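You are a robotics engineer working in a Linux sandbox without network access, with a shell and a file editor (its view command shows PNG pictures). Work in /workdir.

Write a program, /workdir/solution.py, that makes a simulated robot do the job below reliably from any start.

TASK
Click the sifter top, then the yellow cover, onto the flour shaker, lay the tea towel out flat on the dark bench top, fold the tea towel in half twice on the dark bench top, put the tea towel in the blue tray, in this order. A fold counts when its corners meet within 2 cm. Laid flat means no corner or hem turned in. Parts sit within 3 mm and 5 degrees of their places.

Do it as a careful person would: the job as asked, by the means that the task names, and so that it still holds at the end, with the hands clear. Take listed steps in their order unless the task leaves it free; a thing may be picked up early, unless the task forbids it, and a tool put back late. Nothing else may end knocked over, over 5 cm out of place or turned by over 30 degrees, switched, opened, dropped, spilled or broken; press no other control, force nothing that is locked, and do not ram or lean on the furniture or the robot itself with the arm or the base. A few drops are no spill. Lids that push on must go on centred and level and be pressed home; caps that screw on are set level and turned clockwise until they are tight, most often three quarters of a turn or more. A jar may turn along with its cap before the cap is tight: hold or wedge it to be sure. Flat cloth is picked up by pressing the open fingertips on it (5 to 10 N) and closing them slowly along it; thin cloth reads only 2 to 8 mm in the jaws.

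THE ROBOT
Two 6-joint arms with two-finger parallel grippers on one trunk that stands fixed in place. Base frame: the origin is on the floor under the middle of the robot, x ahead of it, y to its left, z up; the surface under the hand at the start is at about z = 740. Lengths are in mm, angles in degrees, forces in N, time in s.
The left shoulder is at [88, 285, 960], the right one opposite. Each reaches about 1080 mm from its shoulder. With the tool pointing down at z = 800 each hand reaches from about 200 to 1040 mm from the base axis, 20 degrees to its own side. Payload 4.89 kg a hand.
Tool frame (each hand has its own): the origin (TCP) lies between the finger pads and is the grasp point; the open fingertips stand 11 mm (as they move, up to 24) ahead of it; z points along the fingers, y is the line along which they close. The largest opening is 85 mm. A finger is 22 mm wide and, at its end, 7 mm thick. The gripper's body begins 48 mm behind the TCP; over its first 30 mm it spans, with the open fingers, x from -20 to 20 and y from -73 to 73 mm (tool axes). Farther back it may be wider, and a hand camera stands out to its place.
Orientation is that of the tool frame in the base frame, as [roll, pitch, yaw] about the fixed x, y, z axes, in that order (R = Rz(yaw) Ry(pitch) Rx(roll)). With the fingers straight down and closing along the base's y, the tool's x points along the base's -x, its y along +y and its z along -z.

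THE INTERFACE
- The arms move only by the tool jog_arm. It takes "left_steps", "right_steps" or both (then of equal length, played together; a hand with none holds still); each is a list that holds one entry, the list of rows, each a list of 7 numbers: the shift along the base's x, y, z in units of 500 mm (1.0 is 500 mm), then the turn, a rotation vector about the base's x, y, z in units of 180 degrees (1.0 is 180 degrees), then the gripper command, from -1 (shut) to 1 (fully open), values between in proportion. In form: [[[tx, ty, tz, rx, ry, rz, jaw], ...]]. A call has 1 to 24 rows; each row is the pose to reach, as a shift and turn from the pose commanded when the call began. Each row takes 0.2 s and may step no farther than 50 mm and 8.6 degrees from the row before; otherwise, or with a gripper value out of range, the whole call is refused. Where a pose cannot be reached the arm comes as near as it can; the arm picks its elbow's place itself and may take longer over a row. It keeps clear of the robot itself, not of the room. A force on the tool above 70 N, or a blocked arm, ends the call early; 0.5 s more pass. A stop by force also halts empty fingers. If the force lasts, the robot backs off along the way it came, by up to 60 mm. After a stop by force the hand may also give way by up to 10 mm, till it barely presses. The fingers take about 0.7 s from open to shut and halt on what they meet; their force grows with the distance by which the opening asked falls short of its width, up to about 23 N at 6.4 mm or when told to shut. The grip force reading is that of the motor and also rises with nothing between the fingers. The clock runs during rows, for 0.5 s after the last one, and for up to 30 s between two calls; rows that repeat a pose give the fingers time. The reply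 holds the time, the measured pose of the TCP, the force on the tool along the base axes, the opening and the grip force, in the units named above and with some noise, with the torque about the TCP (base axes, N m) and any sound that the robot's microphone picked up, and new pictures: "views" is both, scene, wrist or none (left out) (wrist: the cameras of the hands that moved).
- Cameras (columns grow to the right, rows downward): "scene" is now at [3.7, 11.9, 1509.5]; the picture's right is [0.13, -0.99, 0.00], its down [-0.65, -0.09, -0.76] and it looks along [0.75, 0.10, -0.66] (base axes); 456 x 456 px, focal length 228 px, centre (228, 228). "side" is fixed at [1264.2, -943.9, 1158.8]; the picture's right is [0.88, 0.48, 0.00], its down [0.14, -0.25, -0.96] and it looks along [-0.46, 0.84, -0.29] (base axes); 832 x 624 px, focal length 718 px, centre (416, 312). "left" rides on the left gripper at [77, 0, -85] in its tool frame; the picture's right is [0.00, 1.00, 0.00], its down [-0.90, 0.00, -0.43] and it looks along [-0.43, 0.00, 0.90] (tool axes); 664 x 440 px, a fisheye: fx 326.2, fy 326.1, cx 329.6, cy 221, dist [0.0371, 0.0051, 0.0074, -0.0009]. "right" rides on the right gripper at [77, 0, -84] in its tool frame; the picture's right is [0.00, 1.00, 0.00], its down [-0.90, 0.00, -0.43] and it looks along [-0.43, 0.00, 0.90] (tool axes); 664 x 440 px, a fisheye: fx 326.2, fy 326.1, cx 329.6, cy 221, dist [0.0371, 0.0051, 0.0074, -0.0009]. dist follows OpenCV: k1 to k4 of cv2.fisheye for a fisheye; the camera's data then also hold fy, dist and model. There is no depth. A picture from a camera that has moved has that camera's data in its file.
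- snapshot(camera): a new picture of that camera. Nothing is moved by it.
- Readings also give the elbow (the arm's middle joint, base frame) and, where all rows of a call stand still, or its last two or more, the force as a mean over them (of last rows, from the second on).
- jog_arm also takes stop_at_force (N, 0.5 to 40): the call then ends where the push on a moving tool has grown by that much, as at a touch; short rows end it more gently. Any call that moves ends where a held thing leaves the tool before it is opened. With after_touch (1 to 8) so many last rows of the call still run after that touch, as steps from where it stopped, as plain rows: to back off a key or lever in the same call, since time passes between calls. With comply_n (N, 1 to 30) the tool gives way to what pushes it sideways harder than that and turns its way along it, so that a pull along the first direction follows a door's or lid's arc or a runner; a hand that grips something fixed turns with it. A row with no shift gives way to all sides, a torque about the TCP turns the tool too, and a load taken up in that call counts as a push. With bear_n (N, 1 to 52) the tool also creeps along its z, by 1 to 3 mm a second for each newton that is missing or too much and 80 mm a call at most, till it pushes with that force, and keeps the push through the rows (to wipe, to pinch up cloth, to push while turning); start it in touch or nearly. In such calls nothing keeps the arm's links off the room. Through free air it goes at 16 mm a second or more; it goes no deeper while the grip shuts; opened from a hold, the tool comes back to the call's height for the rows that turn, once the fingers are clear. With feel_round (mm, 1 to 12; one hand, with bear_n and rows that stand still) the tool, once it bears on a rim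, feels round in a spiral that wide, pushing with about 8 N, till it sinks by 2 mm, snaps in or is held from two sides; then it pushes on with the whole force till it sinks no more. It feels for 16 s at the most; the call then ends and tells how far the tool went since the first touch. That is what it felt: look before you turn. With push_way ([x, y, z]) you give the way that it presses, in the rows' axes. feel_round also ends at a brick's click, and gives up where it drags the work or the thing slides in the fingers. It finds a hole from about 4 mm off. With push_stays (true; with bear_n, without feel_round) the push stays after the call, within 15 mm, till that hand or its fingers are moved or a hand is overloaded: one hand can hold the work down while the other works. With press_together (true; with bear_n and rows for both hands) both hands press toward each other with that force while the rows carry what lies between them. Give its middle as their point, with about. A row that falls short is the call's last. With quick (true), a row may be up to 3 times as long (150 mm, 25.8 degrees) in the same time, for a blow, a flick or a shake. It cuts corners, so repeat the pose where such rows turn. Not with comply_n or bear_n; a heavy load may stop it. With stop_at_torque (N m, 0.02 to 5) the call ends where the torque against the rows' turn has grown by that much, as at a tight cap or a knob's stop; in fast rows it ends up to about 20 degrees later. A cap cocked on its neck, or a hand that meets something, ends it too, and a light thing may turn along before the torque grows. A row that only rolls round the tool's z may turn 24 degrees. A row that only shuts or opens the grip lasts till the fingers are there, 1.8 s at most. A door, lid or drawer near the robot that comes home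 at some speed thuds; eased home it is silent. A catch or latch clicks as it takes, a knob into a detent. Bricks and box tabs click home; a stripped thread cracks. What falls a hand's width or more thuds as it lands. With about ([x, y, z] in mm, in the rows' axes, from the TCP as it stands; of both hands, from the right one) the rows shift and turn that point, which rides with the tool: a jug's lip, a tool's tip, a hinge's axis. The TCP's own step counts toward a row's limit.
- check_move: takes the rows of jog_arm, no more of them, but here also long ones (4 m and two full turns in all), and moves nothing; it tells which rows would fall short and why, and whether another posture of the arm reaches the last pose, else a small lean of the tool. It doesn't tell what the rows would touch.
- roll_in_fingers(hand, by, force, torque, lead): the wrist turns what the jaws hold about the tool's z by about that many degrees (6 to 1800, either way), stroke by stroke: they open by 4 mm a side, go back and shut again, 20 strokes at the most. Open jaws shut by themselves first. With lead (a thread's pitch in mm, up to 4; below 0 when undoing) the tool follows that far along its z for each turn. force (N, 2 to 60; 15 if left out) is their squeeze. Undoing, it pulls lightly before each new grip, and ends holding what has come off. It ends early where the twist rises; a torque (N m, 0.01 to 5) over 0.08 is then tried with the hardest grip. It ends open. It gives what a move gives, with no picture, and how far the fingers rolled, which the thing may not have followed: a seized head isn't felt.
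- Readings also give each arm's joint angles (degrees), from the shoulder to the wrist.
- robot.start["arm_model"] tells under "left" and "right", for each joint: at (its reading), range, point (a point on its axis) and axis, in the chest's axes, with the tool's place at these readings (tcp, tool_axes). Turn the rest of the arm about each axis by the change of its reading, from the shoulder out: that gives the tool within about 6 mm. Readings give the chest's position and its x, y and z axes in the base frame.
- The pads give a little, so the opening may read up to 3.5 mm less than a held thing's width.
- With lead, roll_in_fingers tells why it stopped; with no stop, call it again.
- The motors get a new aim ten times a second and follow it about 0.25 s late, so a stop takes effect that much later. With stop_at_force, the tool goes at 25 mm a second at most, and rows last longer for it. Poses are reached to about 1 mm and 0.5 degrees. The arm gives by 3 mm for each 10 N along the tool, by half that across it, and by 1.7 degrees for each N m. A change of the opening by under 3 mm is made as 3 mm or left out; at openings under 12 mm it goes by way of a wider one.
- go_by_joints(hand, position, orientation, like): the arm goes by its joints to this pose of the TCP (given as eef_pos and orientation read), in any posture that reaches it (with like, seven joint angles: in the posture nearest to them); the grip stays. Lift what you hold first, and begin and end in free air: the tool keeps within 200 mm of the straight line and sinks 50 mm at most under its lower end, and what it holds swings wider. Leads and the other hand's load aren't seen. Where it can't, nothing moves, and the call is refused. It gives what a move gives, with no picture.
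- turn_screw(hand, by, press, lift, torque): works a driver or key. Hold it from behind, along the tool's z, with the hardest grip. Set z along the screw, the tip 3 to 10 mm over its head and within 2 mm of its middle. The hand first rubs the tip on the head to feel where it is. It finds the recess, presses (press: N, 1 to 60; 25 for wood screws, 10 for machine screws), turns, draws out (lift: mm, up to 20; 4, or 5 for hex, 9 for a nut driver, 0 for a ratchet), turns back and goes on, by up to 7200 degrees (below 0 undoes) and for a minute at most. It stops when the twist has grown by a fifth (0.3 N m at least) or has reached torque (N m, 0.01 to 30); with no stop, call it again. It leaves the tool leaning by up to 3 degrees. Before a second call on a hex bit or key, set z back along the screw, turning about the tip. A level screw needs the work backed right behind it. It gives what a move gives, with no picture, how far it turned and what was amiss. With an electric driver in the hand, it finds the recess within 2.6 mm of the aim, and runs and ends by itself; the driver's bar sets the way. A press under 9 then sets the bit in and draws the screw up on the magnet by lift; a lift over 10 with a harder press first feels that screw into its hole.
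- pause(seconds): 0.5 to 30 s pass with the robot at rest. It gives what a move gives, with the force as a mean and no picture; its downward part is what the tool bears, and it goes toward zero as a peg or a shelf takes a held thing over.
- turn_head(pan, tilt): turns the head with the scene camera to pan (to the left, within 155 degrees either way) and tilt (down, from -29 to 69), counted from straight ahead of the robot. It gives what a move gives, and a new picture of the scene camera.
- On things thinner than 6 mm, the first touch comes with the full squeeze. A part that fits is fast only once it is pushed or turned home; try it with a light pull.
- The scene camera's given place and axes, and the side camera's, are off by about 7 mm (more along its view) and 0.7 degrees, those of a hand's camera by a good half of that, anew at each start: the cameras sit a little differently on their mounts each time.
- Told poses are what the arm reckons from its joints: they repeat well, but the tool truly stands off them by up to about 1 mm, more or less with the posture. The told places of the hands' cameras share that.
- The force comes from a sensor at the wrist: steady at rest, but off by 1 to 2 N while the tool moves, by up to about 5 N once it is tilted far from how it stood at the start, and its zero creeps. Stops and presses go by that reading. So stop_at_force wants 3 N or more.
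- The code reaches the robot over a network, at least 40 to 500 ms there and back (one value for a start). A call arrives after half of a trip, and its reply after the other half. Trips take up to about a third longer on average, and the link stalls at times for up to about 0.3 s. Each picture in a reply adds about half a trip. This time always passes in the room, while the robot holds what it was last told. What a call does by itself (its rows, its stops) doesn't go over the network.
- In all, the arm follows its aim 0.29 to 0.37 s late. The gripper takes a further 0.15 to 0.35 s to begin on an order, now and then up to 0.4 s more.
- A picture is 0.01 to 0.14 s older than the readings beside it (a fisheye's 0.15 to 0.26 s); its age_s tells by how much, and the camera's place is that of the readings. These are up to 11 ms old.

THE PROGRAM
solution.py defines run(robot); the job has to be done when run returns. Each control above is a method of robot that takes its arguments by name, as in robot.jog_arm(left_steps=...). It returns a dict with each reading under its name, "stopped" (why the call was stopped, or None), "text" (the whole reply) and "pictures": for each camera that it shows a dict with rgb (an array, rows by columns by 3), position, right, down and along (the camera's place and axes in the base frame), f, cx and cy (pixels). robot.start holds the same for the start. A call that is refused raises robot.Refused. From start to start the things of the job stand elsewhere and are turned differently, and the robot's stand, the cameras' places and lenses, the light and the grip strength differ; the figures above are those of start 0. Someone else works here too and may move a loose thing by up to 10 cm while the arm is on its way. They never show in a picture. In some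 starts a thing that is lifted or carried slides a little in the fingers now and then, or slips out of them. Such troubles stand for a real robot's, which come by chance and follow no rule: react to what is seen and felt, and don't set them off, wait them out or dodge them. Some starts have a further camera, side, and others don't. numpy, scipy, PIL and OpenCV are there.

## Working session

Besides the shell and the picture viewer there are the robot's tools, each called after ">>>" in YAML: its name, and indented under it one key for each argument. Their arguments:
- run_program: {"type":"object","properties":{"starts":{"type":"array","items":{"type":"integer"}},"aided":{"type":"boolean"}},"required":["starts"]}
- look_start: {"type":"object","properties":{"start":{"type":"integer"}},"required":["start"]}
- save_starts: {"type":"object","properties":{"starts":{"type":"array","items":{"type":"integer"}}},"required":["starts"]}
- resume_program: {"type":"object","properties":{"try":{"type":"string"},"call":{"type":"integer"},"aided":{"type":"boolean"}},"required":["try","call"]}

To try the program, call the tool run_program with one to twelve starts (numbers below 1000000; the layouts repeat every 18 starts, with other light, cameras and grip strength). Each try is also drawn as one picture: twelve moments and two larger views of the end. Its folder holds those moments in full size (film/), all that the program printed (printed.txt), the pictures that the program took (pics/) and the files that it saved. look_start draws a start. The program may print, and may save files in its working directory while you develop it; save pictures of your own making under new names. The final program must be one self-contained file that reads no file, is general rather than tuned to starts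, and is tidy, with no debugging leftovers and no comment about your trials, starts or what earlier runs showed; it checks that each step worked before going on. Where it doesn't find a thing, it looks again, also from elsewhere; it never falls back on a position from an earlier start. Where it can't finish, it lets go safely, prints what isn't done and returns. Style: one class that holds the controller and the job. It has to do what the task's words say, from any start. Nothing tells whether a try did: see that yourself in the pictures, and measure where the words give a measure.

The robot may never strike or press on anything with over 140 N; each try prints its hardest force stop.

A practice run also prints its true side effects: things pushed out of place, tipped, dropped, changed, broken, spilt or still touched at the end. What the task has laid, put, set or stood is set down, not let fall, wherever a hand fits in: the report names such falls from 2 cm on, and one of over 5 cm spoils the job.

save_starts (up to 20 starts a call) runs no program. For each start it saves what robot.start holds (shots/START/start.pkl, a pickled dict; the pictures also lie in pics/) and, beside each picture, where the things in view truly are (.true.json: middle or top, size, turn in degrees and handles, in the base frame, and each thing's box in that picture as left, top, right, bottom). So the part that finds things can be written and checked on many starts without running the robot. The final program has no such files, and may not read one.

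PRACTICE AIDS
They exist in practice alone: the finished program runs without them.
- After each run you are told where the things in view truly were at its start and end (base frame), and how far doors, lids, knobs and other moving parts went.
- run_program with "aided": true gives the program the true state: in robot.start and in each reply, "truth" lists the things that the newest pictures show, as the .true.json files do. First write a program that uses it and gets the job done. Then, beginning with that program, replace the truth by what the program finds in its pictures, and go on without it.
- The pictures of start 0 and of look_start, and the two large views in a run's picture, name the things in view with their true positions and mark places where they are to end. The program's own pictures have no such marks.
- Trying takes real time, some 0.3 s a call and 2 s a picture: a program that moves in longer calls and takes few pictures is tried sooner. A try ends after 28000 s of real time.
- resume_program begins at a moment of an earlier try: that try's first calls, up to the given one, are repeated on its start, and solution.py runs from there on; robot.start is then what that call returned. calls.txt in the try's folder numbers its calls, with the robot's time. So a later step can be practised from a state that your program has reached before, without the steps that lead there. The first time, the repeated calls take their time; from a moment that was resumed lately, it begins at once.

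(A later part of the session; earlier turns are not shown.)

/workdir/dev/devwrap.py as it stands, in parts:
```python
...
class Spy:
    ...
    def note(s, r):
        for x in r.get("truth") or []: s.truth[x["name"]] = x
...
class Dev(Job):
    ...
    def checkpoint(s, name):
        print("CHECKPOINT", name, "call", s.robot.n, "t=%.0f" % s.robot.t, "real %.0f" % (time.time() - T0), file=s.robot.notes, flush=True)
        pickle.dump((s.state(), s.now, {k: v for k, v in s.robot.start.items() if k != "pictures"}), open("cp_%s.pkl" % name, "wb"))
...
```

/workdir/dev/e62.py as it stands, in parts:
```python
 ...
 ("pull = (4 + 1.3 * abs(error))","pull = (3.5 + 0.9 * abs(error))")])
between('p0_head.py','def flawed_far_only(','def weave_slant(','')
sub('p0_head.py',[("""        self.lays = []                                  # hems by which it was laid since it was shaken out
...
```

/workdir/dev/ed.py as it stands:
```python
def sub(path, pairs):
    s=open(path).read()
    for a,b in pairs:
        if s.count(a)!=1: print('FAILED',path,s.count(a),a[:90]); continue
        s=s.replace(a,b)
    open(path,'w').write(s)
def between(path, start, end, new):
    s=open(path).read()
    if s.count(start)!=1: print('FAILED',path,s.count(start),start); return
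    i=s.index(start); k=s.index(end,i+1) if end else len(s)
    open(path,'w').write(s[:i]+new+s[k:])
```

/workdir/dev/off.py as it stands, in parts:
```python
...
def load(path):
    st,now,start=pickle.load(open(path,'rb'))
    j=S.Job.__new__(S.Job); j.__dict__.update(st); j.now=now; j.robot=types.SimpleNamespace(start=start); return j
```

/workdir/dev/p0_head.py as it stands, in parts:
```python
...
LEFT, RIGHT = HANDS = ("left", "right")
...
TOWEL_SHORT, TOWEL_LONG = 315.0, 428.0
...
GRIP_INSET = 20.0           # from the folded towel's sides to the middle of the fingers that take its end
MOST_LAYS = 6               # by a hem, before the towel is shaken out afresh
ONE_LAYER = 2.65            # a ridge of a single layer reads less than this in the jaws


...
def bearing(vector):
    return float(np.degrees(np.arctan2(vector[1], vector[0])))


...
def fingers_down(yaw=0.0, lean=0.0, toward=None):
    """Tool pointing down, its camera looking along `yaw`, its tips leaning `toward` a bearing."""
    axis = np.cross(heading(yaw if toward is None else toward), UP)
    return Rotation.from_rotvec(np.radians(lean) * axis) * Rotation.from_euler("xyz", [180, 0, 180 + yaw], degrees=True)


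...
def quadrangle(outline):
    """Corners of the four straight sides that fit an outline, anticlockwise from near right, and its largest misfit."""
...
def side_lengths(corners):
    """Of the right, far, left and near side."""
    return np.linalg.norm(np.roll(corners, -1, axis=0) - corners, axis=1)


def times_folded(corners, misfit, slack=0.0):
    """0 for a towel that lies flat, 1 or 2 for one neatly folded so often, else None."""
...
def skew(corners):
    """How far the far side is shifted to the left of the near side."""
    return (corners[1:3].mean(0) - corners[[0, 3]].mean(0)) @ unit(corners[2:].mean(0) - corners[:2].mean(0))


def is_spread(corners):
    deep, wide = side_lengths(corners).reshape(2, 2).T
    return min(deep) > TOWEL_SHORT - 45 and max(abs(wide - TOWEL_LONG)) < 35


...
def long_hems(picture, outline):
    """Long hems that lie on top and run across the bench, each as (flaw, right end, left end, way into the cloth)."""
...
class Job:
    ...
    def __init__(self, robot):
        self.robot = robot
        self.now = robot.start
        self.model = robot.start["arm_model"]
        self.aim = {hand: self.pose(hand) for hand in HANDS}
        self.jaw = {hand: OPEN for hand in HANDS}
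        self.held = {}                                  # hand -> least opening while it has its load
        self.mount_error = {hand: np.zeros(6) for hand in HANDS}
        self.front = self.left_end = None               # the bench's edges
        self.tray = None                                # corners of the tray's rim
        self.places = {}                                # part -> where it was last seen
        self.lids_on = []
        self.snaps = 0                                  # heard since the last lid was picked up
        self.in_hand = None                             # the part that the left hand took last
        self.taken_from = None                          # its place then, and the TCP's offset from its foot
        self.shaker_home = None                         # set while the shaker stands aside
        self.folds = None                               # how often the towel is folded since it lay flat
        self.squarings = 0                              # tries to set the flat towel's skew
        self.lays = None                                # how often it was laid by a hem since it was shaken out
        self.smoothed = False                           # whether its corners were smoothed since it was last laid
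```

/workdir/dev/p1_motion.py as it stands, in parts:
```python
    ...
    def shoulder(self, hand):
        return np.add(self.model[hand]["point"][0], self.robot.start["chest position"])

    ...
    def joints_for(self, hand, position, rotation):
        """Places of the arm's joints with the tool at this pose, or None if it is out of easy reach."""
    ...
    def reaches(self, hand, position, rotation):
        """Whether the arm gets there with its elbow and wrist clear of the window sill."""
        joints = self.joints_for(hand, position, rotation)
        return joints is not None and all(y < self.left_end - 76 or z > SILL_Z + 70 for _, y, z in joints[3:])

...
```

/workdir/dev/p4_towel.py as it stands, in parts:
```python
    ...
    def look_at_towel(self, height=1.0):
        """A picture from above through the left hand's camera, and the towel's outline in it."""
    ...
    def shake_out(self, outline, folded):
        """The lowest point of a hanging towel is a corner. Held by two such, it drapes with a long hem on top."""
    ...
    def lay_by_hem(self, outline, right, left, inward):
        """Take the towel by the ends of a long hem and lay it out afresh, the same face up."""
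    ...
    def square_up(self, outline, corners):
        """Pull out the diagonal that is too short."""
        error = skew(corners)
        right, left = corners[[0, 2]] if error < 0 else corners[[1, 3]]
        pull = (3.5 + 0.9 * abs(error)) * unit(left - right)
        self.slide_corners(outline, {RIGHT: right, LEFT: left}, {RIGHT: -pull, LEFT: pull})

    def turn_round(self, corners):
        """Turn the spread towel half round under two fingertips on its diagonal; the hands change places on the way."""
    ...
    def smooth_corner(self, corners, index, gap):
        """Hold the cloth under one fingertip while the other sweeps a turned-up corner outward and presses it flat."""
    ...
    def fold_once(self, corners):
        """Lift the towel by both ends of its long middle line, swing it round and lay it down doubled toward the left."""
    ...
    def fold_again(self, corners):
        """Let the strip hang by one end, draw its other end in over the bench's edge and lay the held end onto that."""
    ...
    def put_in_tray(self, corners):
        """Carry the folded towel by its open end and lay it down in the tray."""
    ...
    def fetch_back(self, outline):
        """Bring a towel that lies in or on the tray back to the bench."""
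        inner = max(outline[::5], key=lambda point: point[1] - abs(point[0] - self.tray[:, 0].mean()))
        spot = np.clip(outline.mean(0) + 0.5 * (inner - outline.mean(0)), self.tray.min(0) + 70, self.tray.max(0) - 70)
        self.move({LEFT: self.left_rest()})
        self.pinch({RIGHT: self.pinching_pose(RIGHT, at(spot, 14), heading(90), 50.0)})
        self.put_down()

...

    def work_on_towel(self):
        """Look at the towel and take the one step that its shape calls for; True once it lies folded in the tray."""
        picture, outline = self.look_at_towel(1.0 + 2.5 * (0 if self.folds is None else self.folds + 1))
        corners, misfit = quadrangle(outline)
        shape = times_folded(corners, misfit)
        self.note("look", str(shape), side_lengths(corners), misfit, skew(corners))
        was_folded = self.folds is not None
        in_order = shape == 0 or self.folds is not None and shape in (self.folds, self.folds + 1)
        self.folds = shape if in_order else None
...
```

```bash
cd /workdir/dev; cat p5_job.py devwrap.py r2.py mk.sh ed.py; cat nn.py; nproc; diff p4_060.bak p4_towel.py | head -150
```

```text
    # ---------------------------------------------------------------- the job

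    def let_part_go(self):
        """Set down on the bench a part that is still held, and take the left hand up."""
        if LEFT in self.held:
            foot, offset = self.taken_from
            self.travel({LEFT: (foot + offset + 20 * UP, self.aim[LEFT][1])}, 155)
            self.set_down(foot, offset)
        self.let_go({LEFT: 78})
        self.move({LEFT: (at(self.aim[LEFT][0], max(155, self.aim[LEFT][0][2] - BENCH_Z)),)})

    def persist(self, step, recover, tries):
        """Run a step until it gives True, getting the hands free after each mishap."""
        for _ in range(tries):
            try:
                if step():
                    return True
            except (RuntimeError, self.robot.Refused) as trouble:
                print("Trying again:", trouble)
                self.note(str(trouble))
                try:
                    recover()
                except (RuntimeError, self.robot.Refused) as trouble:
                    print("While letting go:", trouble)
        return False

    def work(self):
        stages = [("survey the bench", self.survey, self.let_part_go, 3),
                  ("click the sifter top on", lambda: self.click_on("sifter"), self.let_part_go, 5),
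                  ("click the cover on", lambda: self.click_on("cover"), self.let_part_go, 5),
                  ("make room for the towel", self.clear_bench, self.let_part_go, 4),
                  ("lay out, fold and put away the towel", self.work_on_towel, self.hands_off, 45),
                  ("stand the shaker back", self.return_shaker, self.let_part_go, 3)]
        for index, (_, step, recover, tries) in enumerate(stages):
            if not self.persist(step, recover, tries):
                print("Not done:", "; ".join(stage[0] for stage in stages[index:]))
                return
            self.checkpoint("stage%d" % index)
        self.move({LEFT: (at(self.aim[LEFT][0], 200),)})
        print("Done.")



import pickle, time, traceback, sys
np.set_printoptions(precision=1, suppress=True, linewidth=200)
T0 = time.time()
STARTS = {552:0,527:1,537:2,553:3,331:4,575:5,529:6,523:7,307:8,522:9,633:10,534:11,639:12,618:13,334:14,492:15,461:16,623:17}
class Spy:
    def __init__(s, robot):
        s.robot = robot; s.start = robot.start; s.Refused = robot.Refused; s.n = 0; s.truth = {}; s.t = robot.start.get("t", 0)
        s.note(robot.start); s.log = open("log.txt", "w"); s.notes = open("notes.txt", "w")
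    def note(s, r):
        for x in r.get("truth") or []: s.truth[x["name"]] = x
    def __getattr__(s, name):
        f = getattr(s.robot, name)
        def call(**kw):
            r = f(**kw); s.n += 1; s.note(r); s.t = r.get("t", s.t)
            fr = [x.name for x in traceback.extract_stack()[:-1] if x.filename.endswith("solution.py") and x.name not in ("run", "play", "move", "call", "work")]
            if name != "snapshot":
                extra = [l for l in r["text"].split("\n") if not l.startswith(("left_", "right_", "t:", "chest", "head", "left joints", "right joints", "stops so", "hardest"))]
                print(s.n, "t=%.1f" % s.t, ">".join(fr[-3:]), {k: v for k, v in kw.items() if "steps" not in k}, *[f"| {h[0]} {r[h+'_eef_pos']} F{r[h+'_wrist_force']} w{r[h+'_gripper_width']} g{r[h+'_grasp_force']}" for h in HANDS if h + "_steps" in kw], extra or "", file=s.log, flush=True)
            else: print(s.n, "snapshot", kw, ">".join(fr[-3:]), file=s.log, flush=True)
            return r
        return call
class Dev(Job):
    def picture(s, hand):
        p = super().picture(hand)
        who = [x.name for x in traceback.extract_stack()[:-1]][-1]
        tag = "%03d_%s_%s" % (s.robot.n, hand[0], who)
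        pickle.dump(dict(pic=p, truth=dict(s.robot.truth), state=s.state(), pose=s.pose(hand)), open(tag + ".pkl", "wb"))
        s.last_tag = tag
        return p
    def state(s): return {k: v for k, v in s.__dict__.items() if k not in ("robot", "now")}
    def checkpoint(s, name):
        print("CHECKPOINT", name, "call", s.robot.n, "t=%.0f" % s.robot.t, "real %.0f" % (time.time() - T0), file=s.robot.notes, flush=True)
        pickle.dump((s.state(), s.now, {k: v for k, v in s.robot.start.items() if k != "pictures"}), open("cp_%s.pkl" % name, "wb"))
    def restore(s, path):
        st, now, start = pickle.load(open(path, "rb")); s.__dict__.update(st); s.now = now; s.robot.start = start
def make(robot):
    spy = Spy(robot)
    if "arm_model" not in spy.start: spy.start = dict(spy.start, arm_model=None)
    j = Dev(spy); j.cams = tuple(c for c in ("side",) if c in (robot.start.get("pictures") or {"side": 0})); j.var = STARTS.get(int(robot.start["left_eef_pos"][0]), -1)
    return j
LIMIT = [1e9]; VERBOSE = [False]
def _note(s, tag, *vals):
    t = s.robot.truth.get("tea towel")
    txt = ""
    if t and tag in ("look", "tray", "laid", "bared", "trail"):
        c = np.array(t["own_corners"])
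        txt = "| open %.2f top %d" % (t["lies_open"], t["top_z"] - 740)
        if t["lies_open"] > 0.66: txt += " sides %s" % np.linalg.norm(c - np.roll(c, -1, 0), axis=1).astype(int)
        elif tag in ("look", "tray"): txt += " gaps %s" % sorted(int(np.linalg.norm(a - b)) for a, b in itertools.combinations(c, 2))
    if tag in ("look", "tray"): vals = [v for v in vals if np.ndim(v) < 2]
    print("%s #%d t%.0f" % (tag, s.robot.n, s.robot.t), *[str(np.round(v).astype(int).tolist()).replace(" ", "") if not isinstance(v, str) else v for v in vals], txt, file=s.robot.notes, flush=True)
    if tag == "look" and s.robot.t > LIMIT[0] and vals[0] == "None": raise TimeoutError("limit")
Dev.note = _note
def _shot(s, tag, cam="side"):
    if cam not in s.cams: return
    r = s.robot.snapshot(camera=cam)
    t = s.robot.truth.get("tea towel")
    if t and VERBOSE[0]: corners_now(s, tag)
    cv2.imwrite("s%03d_%s.jpg" % (s.robot.n, tag), r["pictures"][cam]["rgb"][:, :, ::-1])
Dev.shot = _shot
def _closeup(s, tag):
    if VERBOSE[0]:
        cv2.imwrite("c_%03d_%s.jpg" % (s.robot.n, tag), s.robot.snapshot(camera=RIGHT)["pictures"][RIGHT]["rgb"][:, :, ::-1]); corners_now(s, tag)
Dev.closeup = _closeup
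Dev.cams = ("side",)
def resume(j, robot, path, held=()):
    now = robot.start
    j.restore(path); j.now = now
    j.aim = {h: j.pose(h) for h in HANDS}
    j.jaw = {h: (0 if h in held else j.opening(h)) for h in HANDS}
    j.held = {h: 0.6 for h in held}
def resume_at(j, robot, run, tag):
    import glob
    resume(j, robot, "/workdir/runs/%s/cp_%s.pkl" % (run, "lids" if run < "030" else "stage3"))
    st = pickle.load(open(glob.glob("/workdir/runs/%s/%s*.pkl" % (run, tag))[0], "rb"))["state"]
    j.__dict__.update({k: v for k, v in st.items() if k not in ("aim", "jaw", "held")})
def look(j, h=1.0):
    picture, outline = j.look_at_towel(h); corners, misfit = quadrangle(outline)
    j.note("look", str(times_folded(corners, misfit)), side_lengths(corners), misfit, np.linalg.norm(corners[:, None] - outline, axis=2).min(1))
    j.pic, j.outline = picture, outline
    return corners
def corners_now(j, tag):
    c = np.array(j.robot.truth["tea towel"]["own_corners"]) - [0, 0, 740]
    print("   ", tag, c.round().astype(int).tolist(), "top", j.robot.truth["tea towel"]["top_z"] - 740, "tips", [(j.tips(h) - [0, 0, 740]).round().astype(int).tolist() for h in HANDS], file=j.robot.notes, flush=True)
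def run(robot):
    j = make(robot)
    LIMIT[0] = 620
    try:
        j.work()
        j.checkpoint("end")
    except TimeoutError: pass
    except Exception:
        print(traceback.format_exc()[-400:], file=j.robot.notes, flush=True)
#!/bin/bash
cd /workdir/dev; cat "$@" > /workdir/solution.py; python3 -m py_compile /workdir/solution.py && echo ok
def sub(path, pairs):
    s=open(path).read()
    for a,b in pairs:
        if s.count(a)!=1: print('FAILED',path,s.count(a),a[:90]); continue
        s=s.replace(a,b)
    open(path,'w').write(s)
def between(path, start, end, new):
    s=open(path).read()
    if s.count(start)!=1: print('FAILED',path,s.count(start),start); return
    i=s.index(start); k=s.index(end,i+1) if end else len(s)
    open(path,'w').write(s[:i]+new+s[k:])
import sys,glob,re
run=sys.argv[1]
for d in sorted(glob.glob(f'/workdir/runs/{run}_*'),key=lambda d:int(d.split('start')[1])):
    out=[]
    for l in open(d+'/notes.txt').read().splitlines():
        if l.startswith('CHECKPOINT'):
            w=l.split()
            if w[1]=='end': out.append('END '+w[4]+' r'+w[6])
            continue
        m=re.match(r'(.*?) #(\d+) t(\d+) ?(.*)',l)
        if not m: out.append(l.strip()[:90]); continue
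        tag,n,t,rest=m.groups(); op=re.search(r'open ([\d.]+)',rest); val=rest.split('|')[0].strip()
        if tag=='pinch': continue
        if tag=='trail': out.append(f'T#{n}:{val}')
        elif tag=='laid': out.append(f'laid#{n}:{val}')
        elif tag=='stretch':
            if int(val.split()[0])>8: out.append('str'+val.replace(' ',',').replace('False','-').replace('True','taut'))
        elif tag=='turned': out.append(f'TURN#{n}:{val}')
        elif tag=='slack': out.append('slack')
        elif tag=='hem': out.append('hem'+val.replace(' ',','))
        elif tag in('look','tray'):
            full=op and (float(op.group(1))>0.9 or not val.startswith('None') or (out and out[-1].startswith(('L0','L1'))))
            k='L'+val.split()[0].replace('None','') if tag=='look' else 'TRAY'
            out.append(f'{k}#{n}'+(f'({op.group(1)[1:] if op.group(1)<"1" else "1"}' if op else '(')+(' '+' '.join(val.split()[1 if tag=='look' else 0:])+re.sub(r'.*top (\d+)',r' h\1',rest).replace(', ',',').replace('sides ','').replace('gaps ','g') if full else '')+')')
        else: out.append('!'+tag[:46]+'#'+n)
    print(d.split('start')[1]+':',' '.join(out))
2
223c223
<         pull = (4 + 1.3 * abs(error)) * unit(left - right)
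---
>         pull = (3.5 + 0.9 * abs(error)) * unit(left - right)
227,238c227,262
<         """Twirl the spread towel half round under two fingertips and lay it out by what was its near hem."""
<         start, roomy = corners.mean(0), np.array([self.front + 200, self.tray[:, 1].max() + 280])
<         ways = {hand: [(*self.tips_at(hand, at(start + (roomy - start) * min(1, turn / 30), 6) + 115 * side * heading(180 - turn),
<                                       90 - turn), 0) for turn in range(0, 197, 7)] for hand, side in SIDE.items()}
<         self.touch_down({hand: way[0] for hand, way in ways.items()}, 5)
<         self.move({hand: [(position + (self.aim[hand][0] - way[0][0]) * UP, *rest) for position, *rest in way[1:]]
<                    for hand, way in ways.items()}, bear_n=5)
<         self.move({hand: (self.aim[hand][0] + 60 * UP,) for hand in HANDS})
<         _, outline = self.look_at_towel()
<         _, right, left, _ = quadrangle(outline)[0]
<         self.note("turned", np.linalg.norm(left - right))
<         self.lay_by_hem(outline, right, left, heading(bearing(left - right) + 90)[:2])
---
>         """Turn the spread towel half round under two fingertips on its diagonal; the hands change places on the way."""
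>         start, roomy = corners.mean(0), np.array([self.front + 192, self.tray[:, 1].max() + 280])
>         for first, last in ((126, 6), (162, 102)):
>             ways = {hand: [(*self.tips_at(hand, at(start + (roomy - start) * min(1, turn / 30), 6)
>                                           + 178 * side * heading(first - turn), 60 - turn), 0)
>                            for turn in range(0, first - last + 1, 6)] for hand, side in SIDE.items()}
>             self.touch_down({hand: way[0] for hand, way in ways.items()}, 5)
>             self.move({hand: [(position + (self.aim[hand][0] - way[0][0]) * UP, *rest) for position, *rest in way[1:]]
>                        for hand, way in ways.items()}, rest=1, bear_n=5)
>             self.shot("turned")
>             self.move({hand: [(self.aim[hand][0] + 50 * UP,), (at(roomy + [-40, 170 * side], 130), fingers_down(0, 20, 0))]
>                        for hand, side in SIDE.items()})
>             start = roomy
> 
>     def smooth_corner(self, corners, index, gap):
>         """Hold the cloth under one fingertip while the other sweeps a turned-up corner outward and presses it flat."""
>         hand, corner = HANDS[index < 2], corners[index]
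>         outward = np.r_[-unit(sum(unit(corners[(index + step) % 4] - corner) for step in (-1, 1))), 0]
>         anchor, across = at(corner, 6) - (2 * gap + 38) * outward, np.cross(UP, outward)
>         _, level, _ = self.pinching_pose(hand, anchor + gap * outward, across, 40)
> 
>         def pose(opening, lift, height=0.0):
>             rotation = Rotation.from_rotvec(-lift / (opening + 8) * across) * level
>             inner = np.sign(rotation.apply([0, -1, 0]) @ outward) * (opening / 2 + 4)
>             return anchor + height * UP - rotation.apply([0, inner, tip_reach(opening)]), rotation, opening
> 
>         self.touch_down({hand: pose(16, 7)}, 5)
>         self.closeup("anchor")
>         height, widest = self.aim[hand][0][2] - pose(16, 7)[0][2], min(OPEN, gap + 40)
>         self.play({hand: [pose(opening, 7, height) for opening in np.linspace(16, 1.3 * widest, 9)[1:].clip(0, widest)]}, bear_n=5)
>         self.closeup("swept")
>         self.move({hand: pose(widest, 0, height)}, rest=3, bear_n=12)
>         self.closeup("ironed")
>         self.move({hand: (self.aim[hand][0] + 15 * UP,)}, rest=2, stop_at_force=40)
>         self.move({hand: (self.aim[hand][0] + 90 * UP,)})
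>         self.closeup("lifted")
374c398,401
<         hems = long_hems(picture, outline)
---
>         gaps = np.linalg.norm(corners[:, None] - outline, axis=2).min(1)
>         ears = [index for index, gap in enumerate(gaps) if 8 < gap < 35] if is_spread(corners) and not self.smoothed else []
>         share = cv2.contourArea(outline.astype(np.float32)) / (TOWEL_SHORT * TOWEL_LONG)
>         hems = [hem for hem in long_hems(picture, outline) if share > 0.61 or self.lays == 0 and share > 0.43 and hem[3][0] < 0]
383c410
<             self.lays = []
---
>             self.lays = None
391,398c418,426
<         elif len(self.lays) < 6 and flawed_far_only(outline, corners):
<             self.lays.append(FAR)
<             self.turn_round(corners)
<         elif len(self.lays) < 6 and hems:
<             liked = NEAR if self.lays[-1:] == [FAR] and not is_spread(corners) else FAR
<             flaw, right, left, inward = min(hems, key=lambda hem: hem[0] - 3 * liked * np.sign(hem[3][0]))
<             self.lays.append(np.sign(inward[0]))
<             self.note("hem", flaw, self.lays[-1])
---
>         elif ears:
>             self.smoothed = True
>             for index in ears:
>                 self.note("ear", index, gaps[index])
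>                 self.smooth_corner(corners, index, gaps[index])
>         elif hems and self.lays != MOST_LAYS:
>             flaw, right, left, inward = min(hems, key=lambda hem: hem[0] - 4 * np.sign(hem[3][0]))
>             self.lays, self.smoothed = (self.lays or 0) + 1, False
>             self.note("hem", flaw, np.sign(inward[0]))
401c429
<             self.lays = []
---
>             self.lays = None
402a431
>             self.lays = 0
```

```bash
cd /workdir/dev; grep -n -A12 "def flawed_far_only" p0_060.bak; cat r13.py; python3 nn.py 060
```

```text
206:def flawed_far_only(outline, corners):
207-    """Whether the towel lies spread with its near corners out, but with a far corner or the far hem turned in."""
208-    gaps = np.linalg.norm(corners[:, None] - outline, axis=2).min(1)
209-    return is_spread(corners) and max(gaps[[0, 3]]) < 9 and (max(gaps[1:3]) > 9 or min(side_lengths(corners)) < TOWEL_SHORT - 10)
210-
211-
212-def weave_slant(picture, start, end, inward):
213-    """By how many degrees the checks just inside a line run askew to it."""
214-    along = np.linspace(start, end, int(np.linalg.norm(end - start) / 1.5))
215-    points = along[len(along) // 8:-len(along) // 8, None] + np.arange(8, 60, 1.5)[:, None] * inward
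216-    pixels = to_pixels(picture, np.insert(points, 2, BENCH_Z + 3, axis=-1)).astype(np.float32)
217-    colours = cv2.remap(np.log(picture["rgb"].astype(np.float32) + 5), pixels[..., 0], pixels[..., 1], cv2.INTER_LINEAR)
218-    down, right = np.gradient(cv2.GaussianBlur(colours[..., 0] - colours[..., 1], (0, 0), 1.2))
def run(robot):
    j = make(robot); j.cams = ("side",); VERBOSE[0] = True
    try:
        resume_at(j, robot, "060_start49", "252"); j.lays = 1; j.smoothed = False
        c = look(j); corners_now(j, "start")
        j.turn_round(c)
        c = look(j); corners_now(j, "turned")
        flaw, right, left, inward = min(long_hems(j.pic, j.outline), key=lambda hem: hem[0] + 4 * np.sign(hem[3][0]))
        j.note("hem", flaw, np.sign(inward[0])); j.lay_by_hem(j.outline, right, left, inward)
        c = look(j); corners_now(j, "laid")
    except Exception:
        print(traceback.format_exc()[-400:], file=j.robot.notes, flush=True)
37: L#70(.19) slack T#82:382 T#96:394 !stopped in row 8 (right hand): the held thing #100 L#105(.35) T#117:433 T#131:413 str103,taut,424 L#150(.45) T#161:390 T#175:421 !again#180 str96,taut,432 L#201(.51) hem7,-1 str38,taut,337 laid#221:346 L#224(.69) hem5,-1 str19,taut,364 laid#244:403 L#247(.80) hem6,1 str23,taut,358 L#266(.88) hem1,-1 laid#284:435 L0#293(1 [315,433,315,436] 4 1 h9 [312 432 313 435]) L1#309(.51 [435,156,426,156] 7 -9 h15 g[3,11,432,435,436,439]) !end#315 !end#326 L2#334(.27 [221,160,214,155] 6 0 h17 g[3,3,4,9,12,12]) !end#341 TRAY#353(.26 [217,157,211,162] 6 h21 g[2,3,5,8,9,10]) END t=844 r2715
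38: L#59(.17) T#70:413 !the jaws caught no cloth#78 L#83(.32) T#95:445 !the jaws caught no cloth#100 L#105(.43) T#117:488 str27,-,485 L#135(.59) hem8,-1 slack laid#154:175 L#157(.53) T#168:445 slack !again#174 str69,-,485 L#194(.38) T#205:462 str58,taut,467 L#224(.51) slack T#236:469 slack !again#242 str44,-,485 L#262(.57) slack slack T#275:457 !again#280 str60,-,485 L#300(.54)
39: L#59(.19) T#70:411 slack T#85:421 str95,taut,421 L#104(.47) T#115:430 T#129:435 str79,taut,466 L#148(.29) T#159:391 T#173:404 str104,taut,397 L#192(.82) hem4,-1 laid#210:437 L0#219(1 [316,433,313,438] 6 3 h9 [315 428 314 434]) L1#235(.50 [444,151,430,159] 13 10 h16 g[6,8,433,434,436,437]) !end#241 !end#252 L2#260(.25 [215,159,214,156] 2 -5 h17 g[2,5,6,6,7,7]) !end#267 TRAY#279(.26 [216,159,213,161] 6 h21 g[3,5,5,7,8,8]) END t=648 r2110
40: L#62(.17) T#73:417 T#87:451 str55,taut,469 L#107(.57) hem6,-1 laid#125:438 L0#134(.98 [312,431,315,436] 5 -8 h9 [308 435 314 425]) L#143(.96 [301,432,309,426] 6 9 h8 [309 428 315 430]) TURN#152:300 str122,taut,373 laid#173:436 L#182(1 [315,415,314,433] 12 3 h10 [312 427 313 435]) hem4,-1 laid#200:436 L0#209(1 [315,434,315,437] 4 -3 h7 [311 428 315 438]) L#225(.53 [447,167,436,154] 20 1 h21 g[14,27,422,434,438,450]) T#236:452 !again#241 str63,taut,477 L#262(.56) T#273:440 str73,taut,462 L#292(.54)
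41: L#59(.20) T#69:418 slack slack T#85:406 str111,taut,425 L#104(.49) hem7,-1 str47,taut,351 laid#124:434 L#133(.99 [308,422,311,433] 4 8 h12 [315 416 310 432]) hem4,-1 slack laid#152:434 L0#161(.99 [310,428,311,435] 5 6 h12 [314 426 306 436]) L0#170(.98 [306,429,307,430] 5 -5 h10 [315 433 308 433]) L1#186(.51 [433,157,428,153] 8 -2 h15 g[2,7,435,436,436,437]) !end#192 !end#203 L2#211(.26 [217,158,218,160] 5 2 h18 g[1,4,5,6,7,7]) !end#218 TRAY#230(.27 [220,159,215,159] 5 h21 g[2,2,3,5,6,7]) END t=502 r1624
42: L#59(.19) T#70:343 T#84:458 str55,taut,461 L#103(.54) hem14,-1 slack str51,taut,312 laid#124:386 L#127(.40) slack T#139:452 str60,-,485 L#157(.58) T#168:473 str39,-,485 L#186(.57) T#197:451 str68,-,485 L#215(.54) hem6,-1 str21,-,382 laid#234:452 L0#243(1 [313,429,313,438] 7 -2 h9 [313 435 311 425]) L1#259(.49 [436,153,428,155] 7 5 h14 g[5,7,431,432,436,437]) !end#265 !end#276 L2#284(.26 [217,157,214,157] 2 -1 h14 g[3,7,7,7,9,10]) !end#291 TRAY#303(.26 [217,159,214,160] 3 h18 g[3,5,6,7,8,9]) END t=718 r2296
44: ![958. 710. 896.] is out of the left hand's rea#21 ![958. 710. 896.] is out of the left hand's rea#23 ![958. 710. 896.] is out of the left hand's rea#25 ![958. 710. 896.] is out of the left hand's rea#27 ![958. 710. 896.] is out of the left hand's rea#29 END t=44 r76
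47: L#49(.19) T#60:405 T#74:441 str71,taut,454 L#93(.42) hem6,1 L#110(.44) slack slack T#131:461 str54,taut,472 L#150(.51) hem15,1 slack slack str59,taut,323 L#171(.48) slack T#183:430 T#197:402 str108,taut,440 L#216(.59) hem2,-1 laid#234:433 L0#243(1 [314,434,313,434] 6 6 h12 [313 435 302 422]) L0#252(.98 [308,433,308,429] 4 -2 h10 [313 432 306 432]) L1#268(.51 [441,154,429,156] 6 8 h16 g[1,11,435,435,436,436]) !end#274 !end#285 L2#293(.26 [218,158,211,156] 4 -2 h17 g[2,5,6,10,11,12]) !end#300 TRAY#312(.26 [220,161,211,161] 8 h21 g[2,7,7,11,11,12]) END t=664 r2336
49: L#59(.18) T#70:443 str77,taut,444 L#89(.43) slack T#101:453 !again#106 str71,taut,453 L#127(.46) hem15,-1 slack str52,taut,344 laid#148:390 L#151(.76) hem7,1 L#168(.92 [293,436,295,420] 18 -12 h29 [274 415 254 425]) TURN#177:271 str151,taut,236 laid#197:429 L#206(.85) hem3,1 str26,taut,360 L#225(.88) hem1,-1 laid#243:438 L#252(.94 [277,430,325,442] 29 7 h22 [231 425 282 394]) hem3,-1 laid#270:439 L#279(.95 [281,433,327,439] 27 10 h28 [223 423 287 397]) T#290:484 str30,-,485 L#308(.56)
50: L#59(.18) T#70:423 T#84:451 str64,taut,465 L#103(.56) hem7,-1 laid#121:406 L0#130(.98 [313,429,315,432] 4 -8 h11 [308 433 316 429]) L0#139(.98 [308,428,306,430] 4 7 h10 [313 431 314 431]) L#155(.50 [432,154,415,158] 8 3 h14 g[1,8,434,435,437,438]) T#166:428 T#180:458 slack slack !again#195 slack str63,taut,471 L#217(.48) hem10,-1 str37,taut,313 laid#237:7995 L#240(.52) hem10,-1 slack str41,taut,292 laid#261:1203 L#264(.41) !stopped in row 5 (left hand): the held thing l#268 L#273(.43) hem10,-1 slack str36,taut,347 laid#294:2623 L#297(.38)
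51: L#72(.19) T#83:416 slack T#98:443 slack slack !again#105 str72,taut,464 L#126(.55) hem8,-1 !stopped in row 5 (right hand): the held thing #131 L#136(.53) hem8,-1 slack slack str34,taut,365 laid#166:426 L#175(.98 [311,433,312,428] 10 6 h11 [309 417 309 430]) TURN#184:324 str98,-,382 laid#204:442 L#213(.97 [309,407,313,416] 17 7 h14 [308 431 274 392]) TURN#222:360 slack str62,-,378 laid#242:438 L#251(.98 [310,429,314,437] 16 6 h12 [304 416 307 436])
52: L#49(.19) T#60:385 T#74:371 str145,taut,388 L#93(.55) T#104:414 T#118:394 !again#123 str126,taut,375 L#144(.36) T#155:407 !again#163 T#176:444 !the jaws caught no cloth#181 L#186(.45) T#198:421 T#212:442 str75,taut,461 L#231(.55)
```

```bash
cd /workdir/dev; cat > /tmp/e1.py <<'EOF'
from ed import *
between('p4_towel.py', '    def work_on_towel(self):', None, '''    def spread_further(self, picture, outline, corners, folded):
        """Take the step that brings a towel of this shape nearer to lying flat."""
        last, self.last_step = self.last_step, None
        spread, gaps = is_spread(corners), np.linalg.norm(corners[:, None] - outline, axis=2).min(1)
        ears = [index for index, gap in enumerate(gaps) if 8 < gap < 22]
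        far_side_only = max(gaps[[0, 3]]) < 16 and (max(gaps[1:3]) > 9 or min(side_lengths(corners)) < TOWEL_SHORT - 10)
        share = cv2.contourArea(outline.astype(np.float32)) / (TOWEL_SHORT * TOWEL_LONG)
        hems = [hem for hem in long_hems(picture, outline) if share > 0.61 or last == "shaken" and share > 0.43 and hem[3][0] < 0]
        if spread and last == "far hem" and ears and max(gaps) < 22:
            for index in ears:
                self.note("ear", index, gaps[index])
                self.smooth_corner(corners, index, gaps[index])
            self.last_step, self.leeway = "smoothed", min(self.leeway + 2.5, MOST_LEEWAY)
        elif spread and last in ("far hem", "smoothed") and far_side_only and self.lays < MOST_LAYS:
            self.note("turned", gaps)
            self.turn_round(corners)
            self.last_step = "turned"
        elif hems and self.lays < MOST_LAYS:
            liked = 1 if last == "far hem" and not spread else -1
            flaw, right, left, inward = min(hems, key=lambda hem: hem[0] - 4 * liked * np.sign(hem[3][0]))
            self.note("hem", flaw, np.sign(inward[0]))
            self.lays += 1
            self.lay_by_hem(outline, right, left, inward)
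            self.last_step = "near hem" if inward[0] > 0 else "far hem"
        else:
            self.lays = 0
            self.shake_out(outline, folded)
            self.last_step = "shaken"

    def work_on_towel(self):
        """Look at the towel and take the one step that its shape calls for; True once it lies folded in the tray."""
        picture, outline = self.look_at_towel(1.0 + 2.5 * (0 if self.folds is None else self.folds + 1))
        corners, misfit = quadrangle(outline)
        shape = times_folded(corners, misfit, self.leeway)
        self.note("look", str(shape), side_lengths(corners), misfit, skew(corners))
        was_folded = self.folds is not None
        in_order = shape == 0 or was_folded and shape in (self.folds, self.folds + 1)
        self.folds = shape if in_order else None
        if outline[:, 1].mean() < self.tray[:, 1].max():
            self.fetch_back(outline)
        elif self.folds is None:
            self.spread_further(picture, outline, corners, was_folded and self.last_step is None)
        elif self.folds == 0 and abs(skew(corners)) > 6 and self.last_step != "squared":
            self.last_step, self.leeway = "squared", min(self.leeway + 2.5, MOST_LEEWAY)
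            self.square_up(outline, corners)
        elif self.folds == 0:
            self.checkpoint("flat")
            self.last_step, self.lays, self.leeway = None, 0, 0.0
            self.fold_once(corners)
        elif self.folds == 1:
            self.checkpoint("f1")
            self.fold_again(corners)
        else:
            self.checkpoint("f2")
            return self.put_in_tray(corners)
        return False
''')
sub('p0_head.py', [('''        self.squarings = 0                              # tries to set the flat towel's skew
        self.lays = None                                # how often it was laid by a hem since it was shaken out
        self.smoothed = False                           # whether its corners were smoothed since it was last laid
''','''        self.lays = 0                                   # how often it was laid by a hem since it was shaken out
        self.last_step = None                           # what was last done to spread it
        self.leeway = 0.0                               # for its outline, which a raised corner or a ripple shortens
'''),
('MOST_LAYS = 6               # by a hem, before the towel is shaken out afresh\n','MOST_LAYS = 6               # by a hem, before the towel is shaken out afresh\nMOST_LEEWAY = 5.0           # for the flat towel\'s outline once it has been smoothed\n')])
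EOF
python3 /tmp/e1.py; cat off.py fake.py; cat /workdir/runs/060_start44/log.txt | cut -c1-250 | head -24
```

```text
import sys,pickle,numpy as np,types
sys.path.insert(0,'/workdir')
import importlib, solution as S
from solution import *
def load(path):
    st,now,start=pickle.load(open(path,'rb'))
    j=S.Job.__new__(S.Job); j.__dict__.update(st); j.now=now; j.robot=types.SimpleNamespace(start=start); return j
"""Kinematic dry run: checks reach and row limits of the towel routines."""
import sys; sys.path.insert(0,'/workdir/dev')
from off import *
class Fake:
    def __init__(s,j): s.j=j; s.start=j.robot.start; s.n=0
    def jog_arm(s,**kw):
        now=dict(s.j.now,stopped=None,text='')
        for h in HANDS:
            if h+'_steps' in kw:
                rows=np.array(kw[h+'_steps'][0]); p,r=s.j.aim[h]
                d=np.diff(np.vstack([np.zeros(7),rows]),axis=0)
                assert np.linalg.norm(d[:,:3],axis=1).max()*500<50
                for row in rows[::2].tolist()+[rows[-1].tolist()]:
                    P=p+np.array(row[:3])*500; R=Rotation.from_rotvec(np.array(row[3:6])*np.pi)*r
                    if not s.j.reaches(h,P,R):
                        import traceback; print('  short',h,P.round(),[x.name for x in traceback.extract_stack()[1:-3]])
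                now[h+'_eef_pos']=P; now[h+'_orientation']=R.as_euler('xyz',degrees=True); now[h+'_gripper_width']=max(2.5,(rows[-1,6]+1)*42.5); now[h+'_grasp_force']=30
        return now
def fake(path):
    j=load(path); j.robot=Fake(j); j.note=lambda *a:None; j.shot=j.closeup=lambda *a:None; return j
def rect(x0,x1,y0,y1):
    c=np.array([[x0,y0],[x1,y0],[x1,y1],[x0,y1]],float); return c,np.linspace(c,np.roll(c,-1,0),200).transpose(1,0,2).reshape(-1,2)
if __name__=='__main__':
  for run in ('013_start0','013_start2'):
    j=fake(f'/workdir/runs/{run}/cp_lids.pkl'); y=j.towel_side(); print(run,y)
    j.picture=lambda h:None; j.find_tray=lambda p:True
    j.move({RIGHT:j.right_rest()})
    c,o=rect(650,940,y,y+425); j.find_towel=lambda p,h=0,d=0: rect(577,840,y,y+425)[1]; j.lay_by_hem(o,c[0],c[3],np.array([1.,0]))
    c,o=rect(597,915,y,y+425); j.find_towel=lambda p,h=0,d=0: rect(677,1000,y,y+425)[1]; j.look_at_towel(); j.lay_by_hem(o,c[1],c[2],np.array([-1.,0]))
    for i in range(4): j.smooth_corner(rect(597,915,y,y+430)[0],i,20)
    j.look_at_towel(); j.turn_round(rect(597,915,y,y+425)[0]); j.look_at_towel()
    j.look_at_towel();j.fold_once(rect(597,915,y,y+425)[0]); j.look_at_towel(); j.find_towel=lambda p,h=0,d=0: rect(600,800,80,237)[1]; j.fold_again(rect(590,1020,80,237)[0]); j.look_at_towel(); ty=j.tray[:,1].mean(); j.find_towel=lambda p,h=0,d=0: rect(670,890,ty-80,ty+80)[1]; print(j.put_in_tray(rect(620,832,y+45,y+205)[0])); j.fetch_back(j.find_towel(0))
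    j.find_towel=lambda p,h=0,d=0: rect(690,750,y+130,y+600)[1]; j.look_at_towel()
    j.shake_out(rect(780,900,y+100,y+300)[1],False); j.look_at_towel()
    c=np.array([[615,y+10],[875,y+215],[615,y+540]],float); o=np.linspace(c,np.roll(c,-1,0),200).transpose(1,0,2).reshape(-1,2)
    j.lay_by_hem(o,c[1],c[2],unit(c[0]-c[1])); j.held={LEFT:0.6}; j.hands_off()
1 t=2.9 persist>survey {} | l [719.7, 430.2, 1110.0] F[-0.4, 0.0, 1.0] w85.3 g0.0 | r [729.8, -40.1, 1009.9] F[0.0, 0.3, 0.4] w85.3 g0.1 
2 snapshot {'camera': 'left'} survey>picture>picture
3 snapshot {'camera': 'right'} survey>picture>picture
4 t=6.5 persist>survey {} | l [780.0, 329.9, 999.9] F[0.4, -0.2, 0.1] w85.3 g0.0 | r [745.5, -260.3, 1090.3] F[0.0, 0.4, 0.1] w85.3 g0.1 
5 snapshot {'camera': 'left'} survey>picture>picture
6 snapshot {'camera': 'right'} survey>picture>picture
7 t=10.1 persist>survey {} | l [779.6, 290.3, 1120.2] F[-0.5, 0.3, 0.4] w85.3 g0.0 
8 snapshot {'camera': 'left'} survey>picture>picture
9 t=15.8 take_part>locate>travel {} | l [892.9, 646.1, 895.6] F[-0.3, 0.1, 0.9] w85.3 g0.0 
10 snapshot {'camera': 'left'} locate>picture>picture
11 t=18.1 click_on>take_part>travel {} | l [846.0, 652.9, 837.4] F[0.2, 0.0, 0.6] w78.3 g0.1 
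12 snapshot {'camera': 'left'} take_part>picture>picture
13 t=22.4 <lambda>>click_on>take_part {'stop_at_force': 8} | l [846.9, 653.1, 763.3] F[-0.2, -0.2, 0.5] w78.3 g0.1 
14 t=24.4 click_on>take_part>set_jaws {} | l [847.0, 653.2, 763.8] F[-0.3, 1.2, 1.2] w0.0 g27.7 
15 t=26.1 take_part>let_go>set_jaws {} | l [846.9, 653.0, 763.5] F[0.3, 0.3, 0.2] w78.9 g0.0 
16 t=28.3 take_part>locate>travel {} | l [894.4, 653.5, 896.8] F[-0.2, -0.3, 0.8] w78.9 g0.0 
17 snapshot {'camera': 'left'} locate>picture>picture
18 t=31.2 locate>search_parts>travel {} | l [739.4, 547.0, 1079.2] F[0.8, -0.5, -0.2] w78.9 g0.2 
19 snapshot {'camera': 'left'} search_parts>picture>picture
20 t=33.7 locate>search_parts>travel {} | l [740.2, 367.7, 1080.0] F[0.5, 0.2, 0.5] w78.9 g0.1 
21 snapshot {'camera': 'left'} search_parts>picture>picture
22 t=35.3 let_part_go>let_go>set_jaws {} | l [740.1, 367.8, 1080.0] F[0.4, 0.0, 0.5] w78.9 g0.0 
23 t=36.2 persist>let_part_go {} | l [740.1, 367.8, 1080.0] F[0.8, 0.3, 0.5] w78.9 g0.0 
24 t=37.3 let_part_go>let_go>set_jaws {} | l [740.1, 367.8, 1080.0] F[0.6, 0.0, 0.7] w78.9 g0.1 Traceback (most recent call last):
  File "/tmp/e1.py", line 1, in <module>
    from ed import *
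ModuleNotFoundError: No module named 'ed'
```

```bash
cd /workdir/dev; PYTHONPATH=. python3 /tmp/e1.py; ./mk.sh p0_head.py p1_motion.py p2_vision.py p3_lids.py p4_towel.py p5_job.py devwrap.py r2.py; cat > /tmp/t1.py <<'EOF'
import sys; sys.path.insert(0,'/workdir/dev')
from off import *
import glob
j=load(glob.glob('/workdir/runs/060_start44/cp_stage0.pkl')[0])
print(j.left_end,j.front,j.model['left']['range'], j.shoulder(LEFT))
for P in [(958,710,896),(916,719,896),(880,700,896),(860,680,896),(916,719,765),(916,719,840)]:
    P=np.array(P,float)
    print(P)
    for yaw in (-60,-30,0,30,60):
        out=[]
        for lean in range(0,69,8):
            R=fingers_down(yaw,lean,bearing(P-j.shoulder(LEFT)))
            J=j.joints_for(LEFT,P,R)
            out.append('-' if J is None else ('ok' if j.reaches(LEFT,P,R) else 'S%d/%d'%(max(J[3:,1]),min(J[3:,2]))))
        print('  ',yaw,out)
EOF
python3 /tmp/t1.py; cat /workdir/runs/060_start44/*.txt | grep -i -E "sifter|shaker|cover" | head; ls /workdir/runs/060_start44
```

```text
ok
797.5 577.5 [[-170.0, 170.0], [-95.0, 112.0], [0.0, 0.0], [2.0, 164.0], [-66.0, 273.0], [-170.0, 170.0], [-175.0, 175.0]] [ 60.1 420.  959.9]
[958. 710. 896.]
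   -60 ['-', '-', 'S759/1032', 'S751/1025', 'S744/1016', 'S738/1004', 'S734/984', 'S733/948', 'S733/912']
   -30 ['-', '-', 'S759/1032', 'S751/1025', 'S744/1016', 'S738/1004', 'S734/984', 'S733/948', 'S733/912']
   0 ['-', '-', 'S759/1032', 'S751/1025', 'S744/1016', 'S738/1004', 'S734/984', 'S733/948', 'S733/912']
   30 ['-', '-', 'S759/1032', 'S751/1025', 'S744/1016', 'S738/1004', 'S734/984', 'S733/948', 'S733/912']
   60 ['-', '-', 'S759/1032', 'S751/1025', 'S744/1016', 'S738/1004', 'S734/984', 'S733/948', 'S733/912']
[916. 719. 896.]
   -60 ['-', 'ok', 'S762/1032', 'S753/1025', 'S746/1016', 'S740/1004', 'S735/984', 'S734/948', 'S733/913']
   -30 ['-', 'ok', 'S762/1032', 'S753/1025', 'S746/1016', 'S740/1004', 'S735/984', 'S734/948', 'S733/912']
   0 ['-', 'ok', 'S762/1032', 'S753/1025', 'S746/1016', 'S740/1004', 'S735/984', 'S734/948', 'S734/912']
   30 ['-', 'ok', 'S762/1032', 'S753/1025', 'S746/1016', 'S740/1004', 'S735/984', 'S734/948', 'S734/912']
   60 ['-', 'ok', 'S762/1032', 'S753/1025', 'S746/1016', 'S740/1004', 'S735/984', 'S734/948', 'S734/912']
[880. 700. 896.]
   -60 ['ok', 'ok', 'S744/1032', 'S735/1025', 'S727/1016', 'S721/1004', 'ok', 'ok', 'ok']
   -30 ['ok', 'ok', 'S744/1032', 'S735/1025', 'S727/1016', 'S721/1004', 'ok', 'ok', 'ok']
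   0 ['ok', 'ok', 'S744/1032', 'S734/1026', 'S727/1016', 'S721/1004', 'ok', 'ok', 'ok']
   30 ['ok', 'ok', 'S744/1032', 'S734/1026', 'S727/1016', 'S721/1004', 'ok', 'ok', 'ok']
   60 ['ok', 'ok', 'S744/1032', 'S734/1026', 'S727/1016', 'S721/1004', 'ok', 'ok', 'ok']
[860. 680. 896.]
   -60 ['ok', 'ok', 'S726/1032', 'ok', 'ok', 'ok', 'ok', 'ok', 'ok']
   -30 ['ok', 'ok', 'S726/1032', 'ok', 'ok', 'ok', 'ok', 'ok', 'ok']
   0 ['ok', 'ok', 'S726/1032', 'ok', 'ok', 'ok', 'ok', 'ok', 'ok']
   30 ['ok', 'ok', 'S726/1032', 'ok', 'ok', 'ok', 'ok', 'ok', 'ok']
   60 ['ok', 'ok', 'S726/1032', 'ok', 'ok', 'ok', 'ok', 'ok', 'ok']
[916. 719. 765.]
   -60 ['S784/907', 'S773/905', 'S762/901', 'S753/894', 'S745/885', 'S740/873', 'S736/853', 'S734/817', 'S734/781']
   -30 ['S784/907', 'S773/905', 'S762/901', 'S753/894', 'S745/885', 'S740/873', 'S736/853', 'S733/818', 'S734/781']
   0 ['S784/907', 'S773/905', 'S762/901', 'S753/894', 'S745/885', 'S740/873', 'S736/853', 'S733/818', 'S734/781']
   30 ['S784/907', 'S773/905', 'S762/901', 'S753/894', 'S745/885', 'S740/873', 'S736/853', 'S733/818', 'S734/781']
   60 ['S784/907', 'S773/905', 'S762/901', 'S753/894', 'S745/885', 'S740/873', 'S736/853', 'S733/818', 'S734/781']
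[916. 719. 840.]
   -60 ['S784/981', 'S773/980', 'S762/976', 'S753/969', 'S746/960', 'S739/949', 'S736/928', 'S734/892', 'S734/856']
   -30 ['S784/981', 'S773/980', 'S762/976', 'S753/969', 'S746/960', 'S740/949', 'S736/928', 'S734/892', 'S734/856']
   0 ['S784/981', 'S772/980', 'S762/976', 'S753/969', 'S746/960', 'S740/948', 'S736/928', 'S734/892', 'S734/856']
   30 ['S784/981', 'S772/980', 'S762/976', 'S753/969', 'S746/960', 'S740/948', 'S736/928', 'S734/892', 'S734/856']
   60 ['S784/981', 'S773/980', 'S762/976', 'S753/969', 'S746/960', 'S740/948', 'S736/928', 'S734/892', 'S734/856']
Not done: click the sifter top on; click the cover on; make room for the towel; lay out, fold and put away the towel; stand the shaker back
002_l_survey.pkl
003_r_survey.pkl
005_l_survey.pkl
006_r_survey.pkl
008_l_survey.pkl
010_l_locate.pkl
012_l_take_part.pkl
017_l_locate.pkl
019_l_search_parts.pkl
021_l_search_parts.pkl
calls.txt
cp_end.pkl
cp_stage0.pkl
film
film.png
log.txt
notes.txt
pics
printed.txt
solution.py
```

```bash
cd /workdir/dev; cat > /tmp/t2.py <<'EOF'
import json,glob,numpy as np
for s in range(18):
    T={}
    for f in glob.glob(f'/workdir/shots/{s}/pics/*.true.json'):
        d=json.load(open(f)); d=d if isinstance(d,list) else d.get('things',d)
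        for x in d: T[x['name']]=x
    if s==0: print(list(T), T[[k for k in T if 'sift' in k][0]])
    out=[]
    for k in T:
        if any(w in k for w in ('sift','cover','shaker','tray','towel')):
            p=T[k].get('middle') or T[k].get('top') or T[k].get('position') or T[k].get('centre')
            out.append((k[:8],np.round(p[:2]).astype(int).tolist() if p else None))
    print(s,sorted(out))
EOF
python3 /tmp/t2.py
```

```text
['flour shaker', 'sifter top', 'shaker cover', 'tea towel', 'dark bench top', 'linen tray', 'blue tray'] {'name': 'sifter top', 'centre': [682.0, 343.0, 751.0], 'size': [60.0, 60.0, 22.0], 'yaw': 150.0, 'tilt': 0, 'foot_top_z': [740.0, 762.0], 'box': [278, 212, 319, 254]}
0 [('blue tra', [780, -245]), ('flour sh', [653, 537]), ('linen tr', [780, -245]), ('shaker c', [765, 599]), ('sifter t', [682, 343]), ('tea towe', [860, 106])]
1 [('blue tra', [780, -245]), ('flour sh', [832, 403]), ('linen tr', [780, -245]), ('shaker c', [743, 432]), ('sifter t', [701, 624]), ('tea towe', [831, 166])]
2 [('blue tra', [780, -145]), ('flour sh', [834, 428]), ('linen tr', [780, -145]), ('shaker c', [740, 408]), ('sifter t', [637, 635]), ('tea towe', [920, 249])]
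3 [('blue tra', [780, -245]), ('flour sh', [643, 507]), ('linen tr', [780, -245]), ('shaker c', [733, 479]), ('sifter t', [865, 368]), ('tea towe', [923, 84])]
4 [('blue tra', [780, -195]), ('flour sh', [917, 555]), ('linen tr', [780, -195]), ('shaker c', [649, 433]), ('sifter t', [867, 379]), ('tea towe', [885, 186])]
5 [('blue tra', [780, -245]), ('flour sh', [767, 394]), ('linen tr', [780, -245]), ('shaker c', [632, 406]), ('sifter t', [719, 564]), ('tea towe', [910, 91])]
6 [('flour sh', [741, 393]), ('linen tr', [780, -145]), ('shaker c', [849, 520]), ('sifter t', [726, 623]), ('tea towe', [906, 264])]
7 [('flour sh', [920, 410]), ('linen tr', [780, -245]), ('shaker c', [672, 404]), ('sifter t', [774, 506]), ('tea towe', [890, 154])]
8 [('blue tra', [780, -145]), ('flour sh', [740, 505]), ('linen tr', [780, -145]), ('shaker c', [726, 636]), ('sifter t', [847, 653]), ('tea towe', [880, 198])]
9 [('blue tra', [780, -245]), ('flour sh', [853, 474]), ('linen tr', [780, -245]), ('shaker c', [701, 247]), ('sifter t', [680, 530]), ('tea towe', [860, 67])]
10 [('blue tra', [780, -245]), ('flour sh', [792, 510]), ('linen tr', [780, -245]), ('shaker c', [764, 614]), ('sifter t', [760, 381]), ('tea towe', [884, 168])]
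11 [('flour sh', [860, 530]), ('linen tr', [780, -195]), ('shaker c', [678, 420]), ('sifter t', [685, 526]), ('tea towe', [888, 132])]
12 [('blue tra', [780, -245]), ('flour sh', [890, 379]), ('linen tr', [780, -245]), ('shaker c', [693, 364]), ('sifter t', [827, 525]), ('tea towe', [825, 143])]
13 [('blue tra', [780, -195]), ('flour sh', [899, 462]), ('linen tr', [780, -195]), ('shaker c', [823, 612]), ('sifter t', [710, 516]), ('tea towe', [829, 247])]
14 [('blue tra', [780, -145]), ('flour sh', [816, 633]), ('linen tr', [780, -145]), ('shaker c', [801, 513]), ('sifter t', [694, 700]), ('tea towe', [893, 191])]
15 [('blue tra', [780, -145]), ('flour sh', [708, 327]), ('linen tr', [780, -145]), ('shaker c', [735, 608]), ('sifter t', [735, 459]), ('tea towe', [830, 204])]
16 [('blue tra', [780, -145]), ('flour sh', [841, 579]), ('linen tr', [780, -145]), ('shaker c', [747, 430]), ('sifter t', [724, 586]), ('tea towe', [852, 237])]
17 [('blue tra', [780, -245]), ('flour sh', [752, 362]), ('linen tr', [780, -245]), ('shaker c', [672, 506]), ('sifter t', [653, 409]), ('tea towe', [859, 151])]
```

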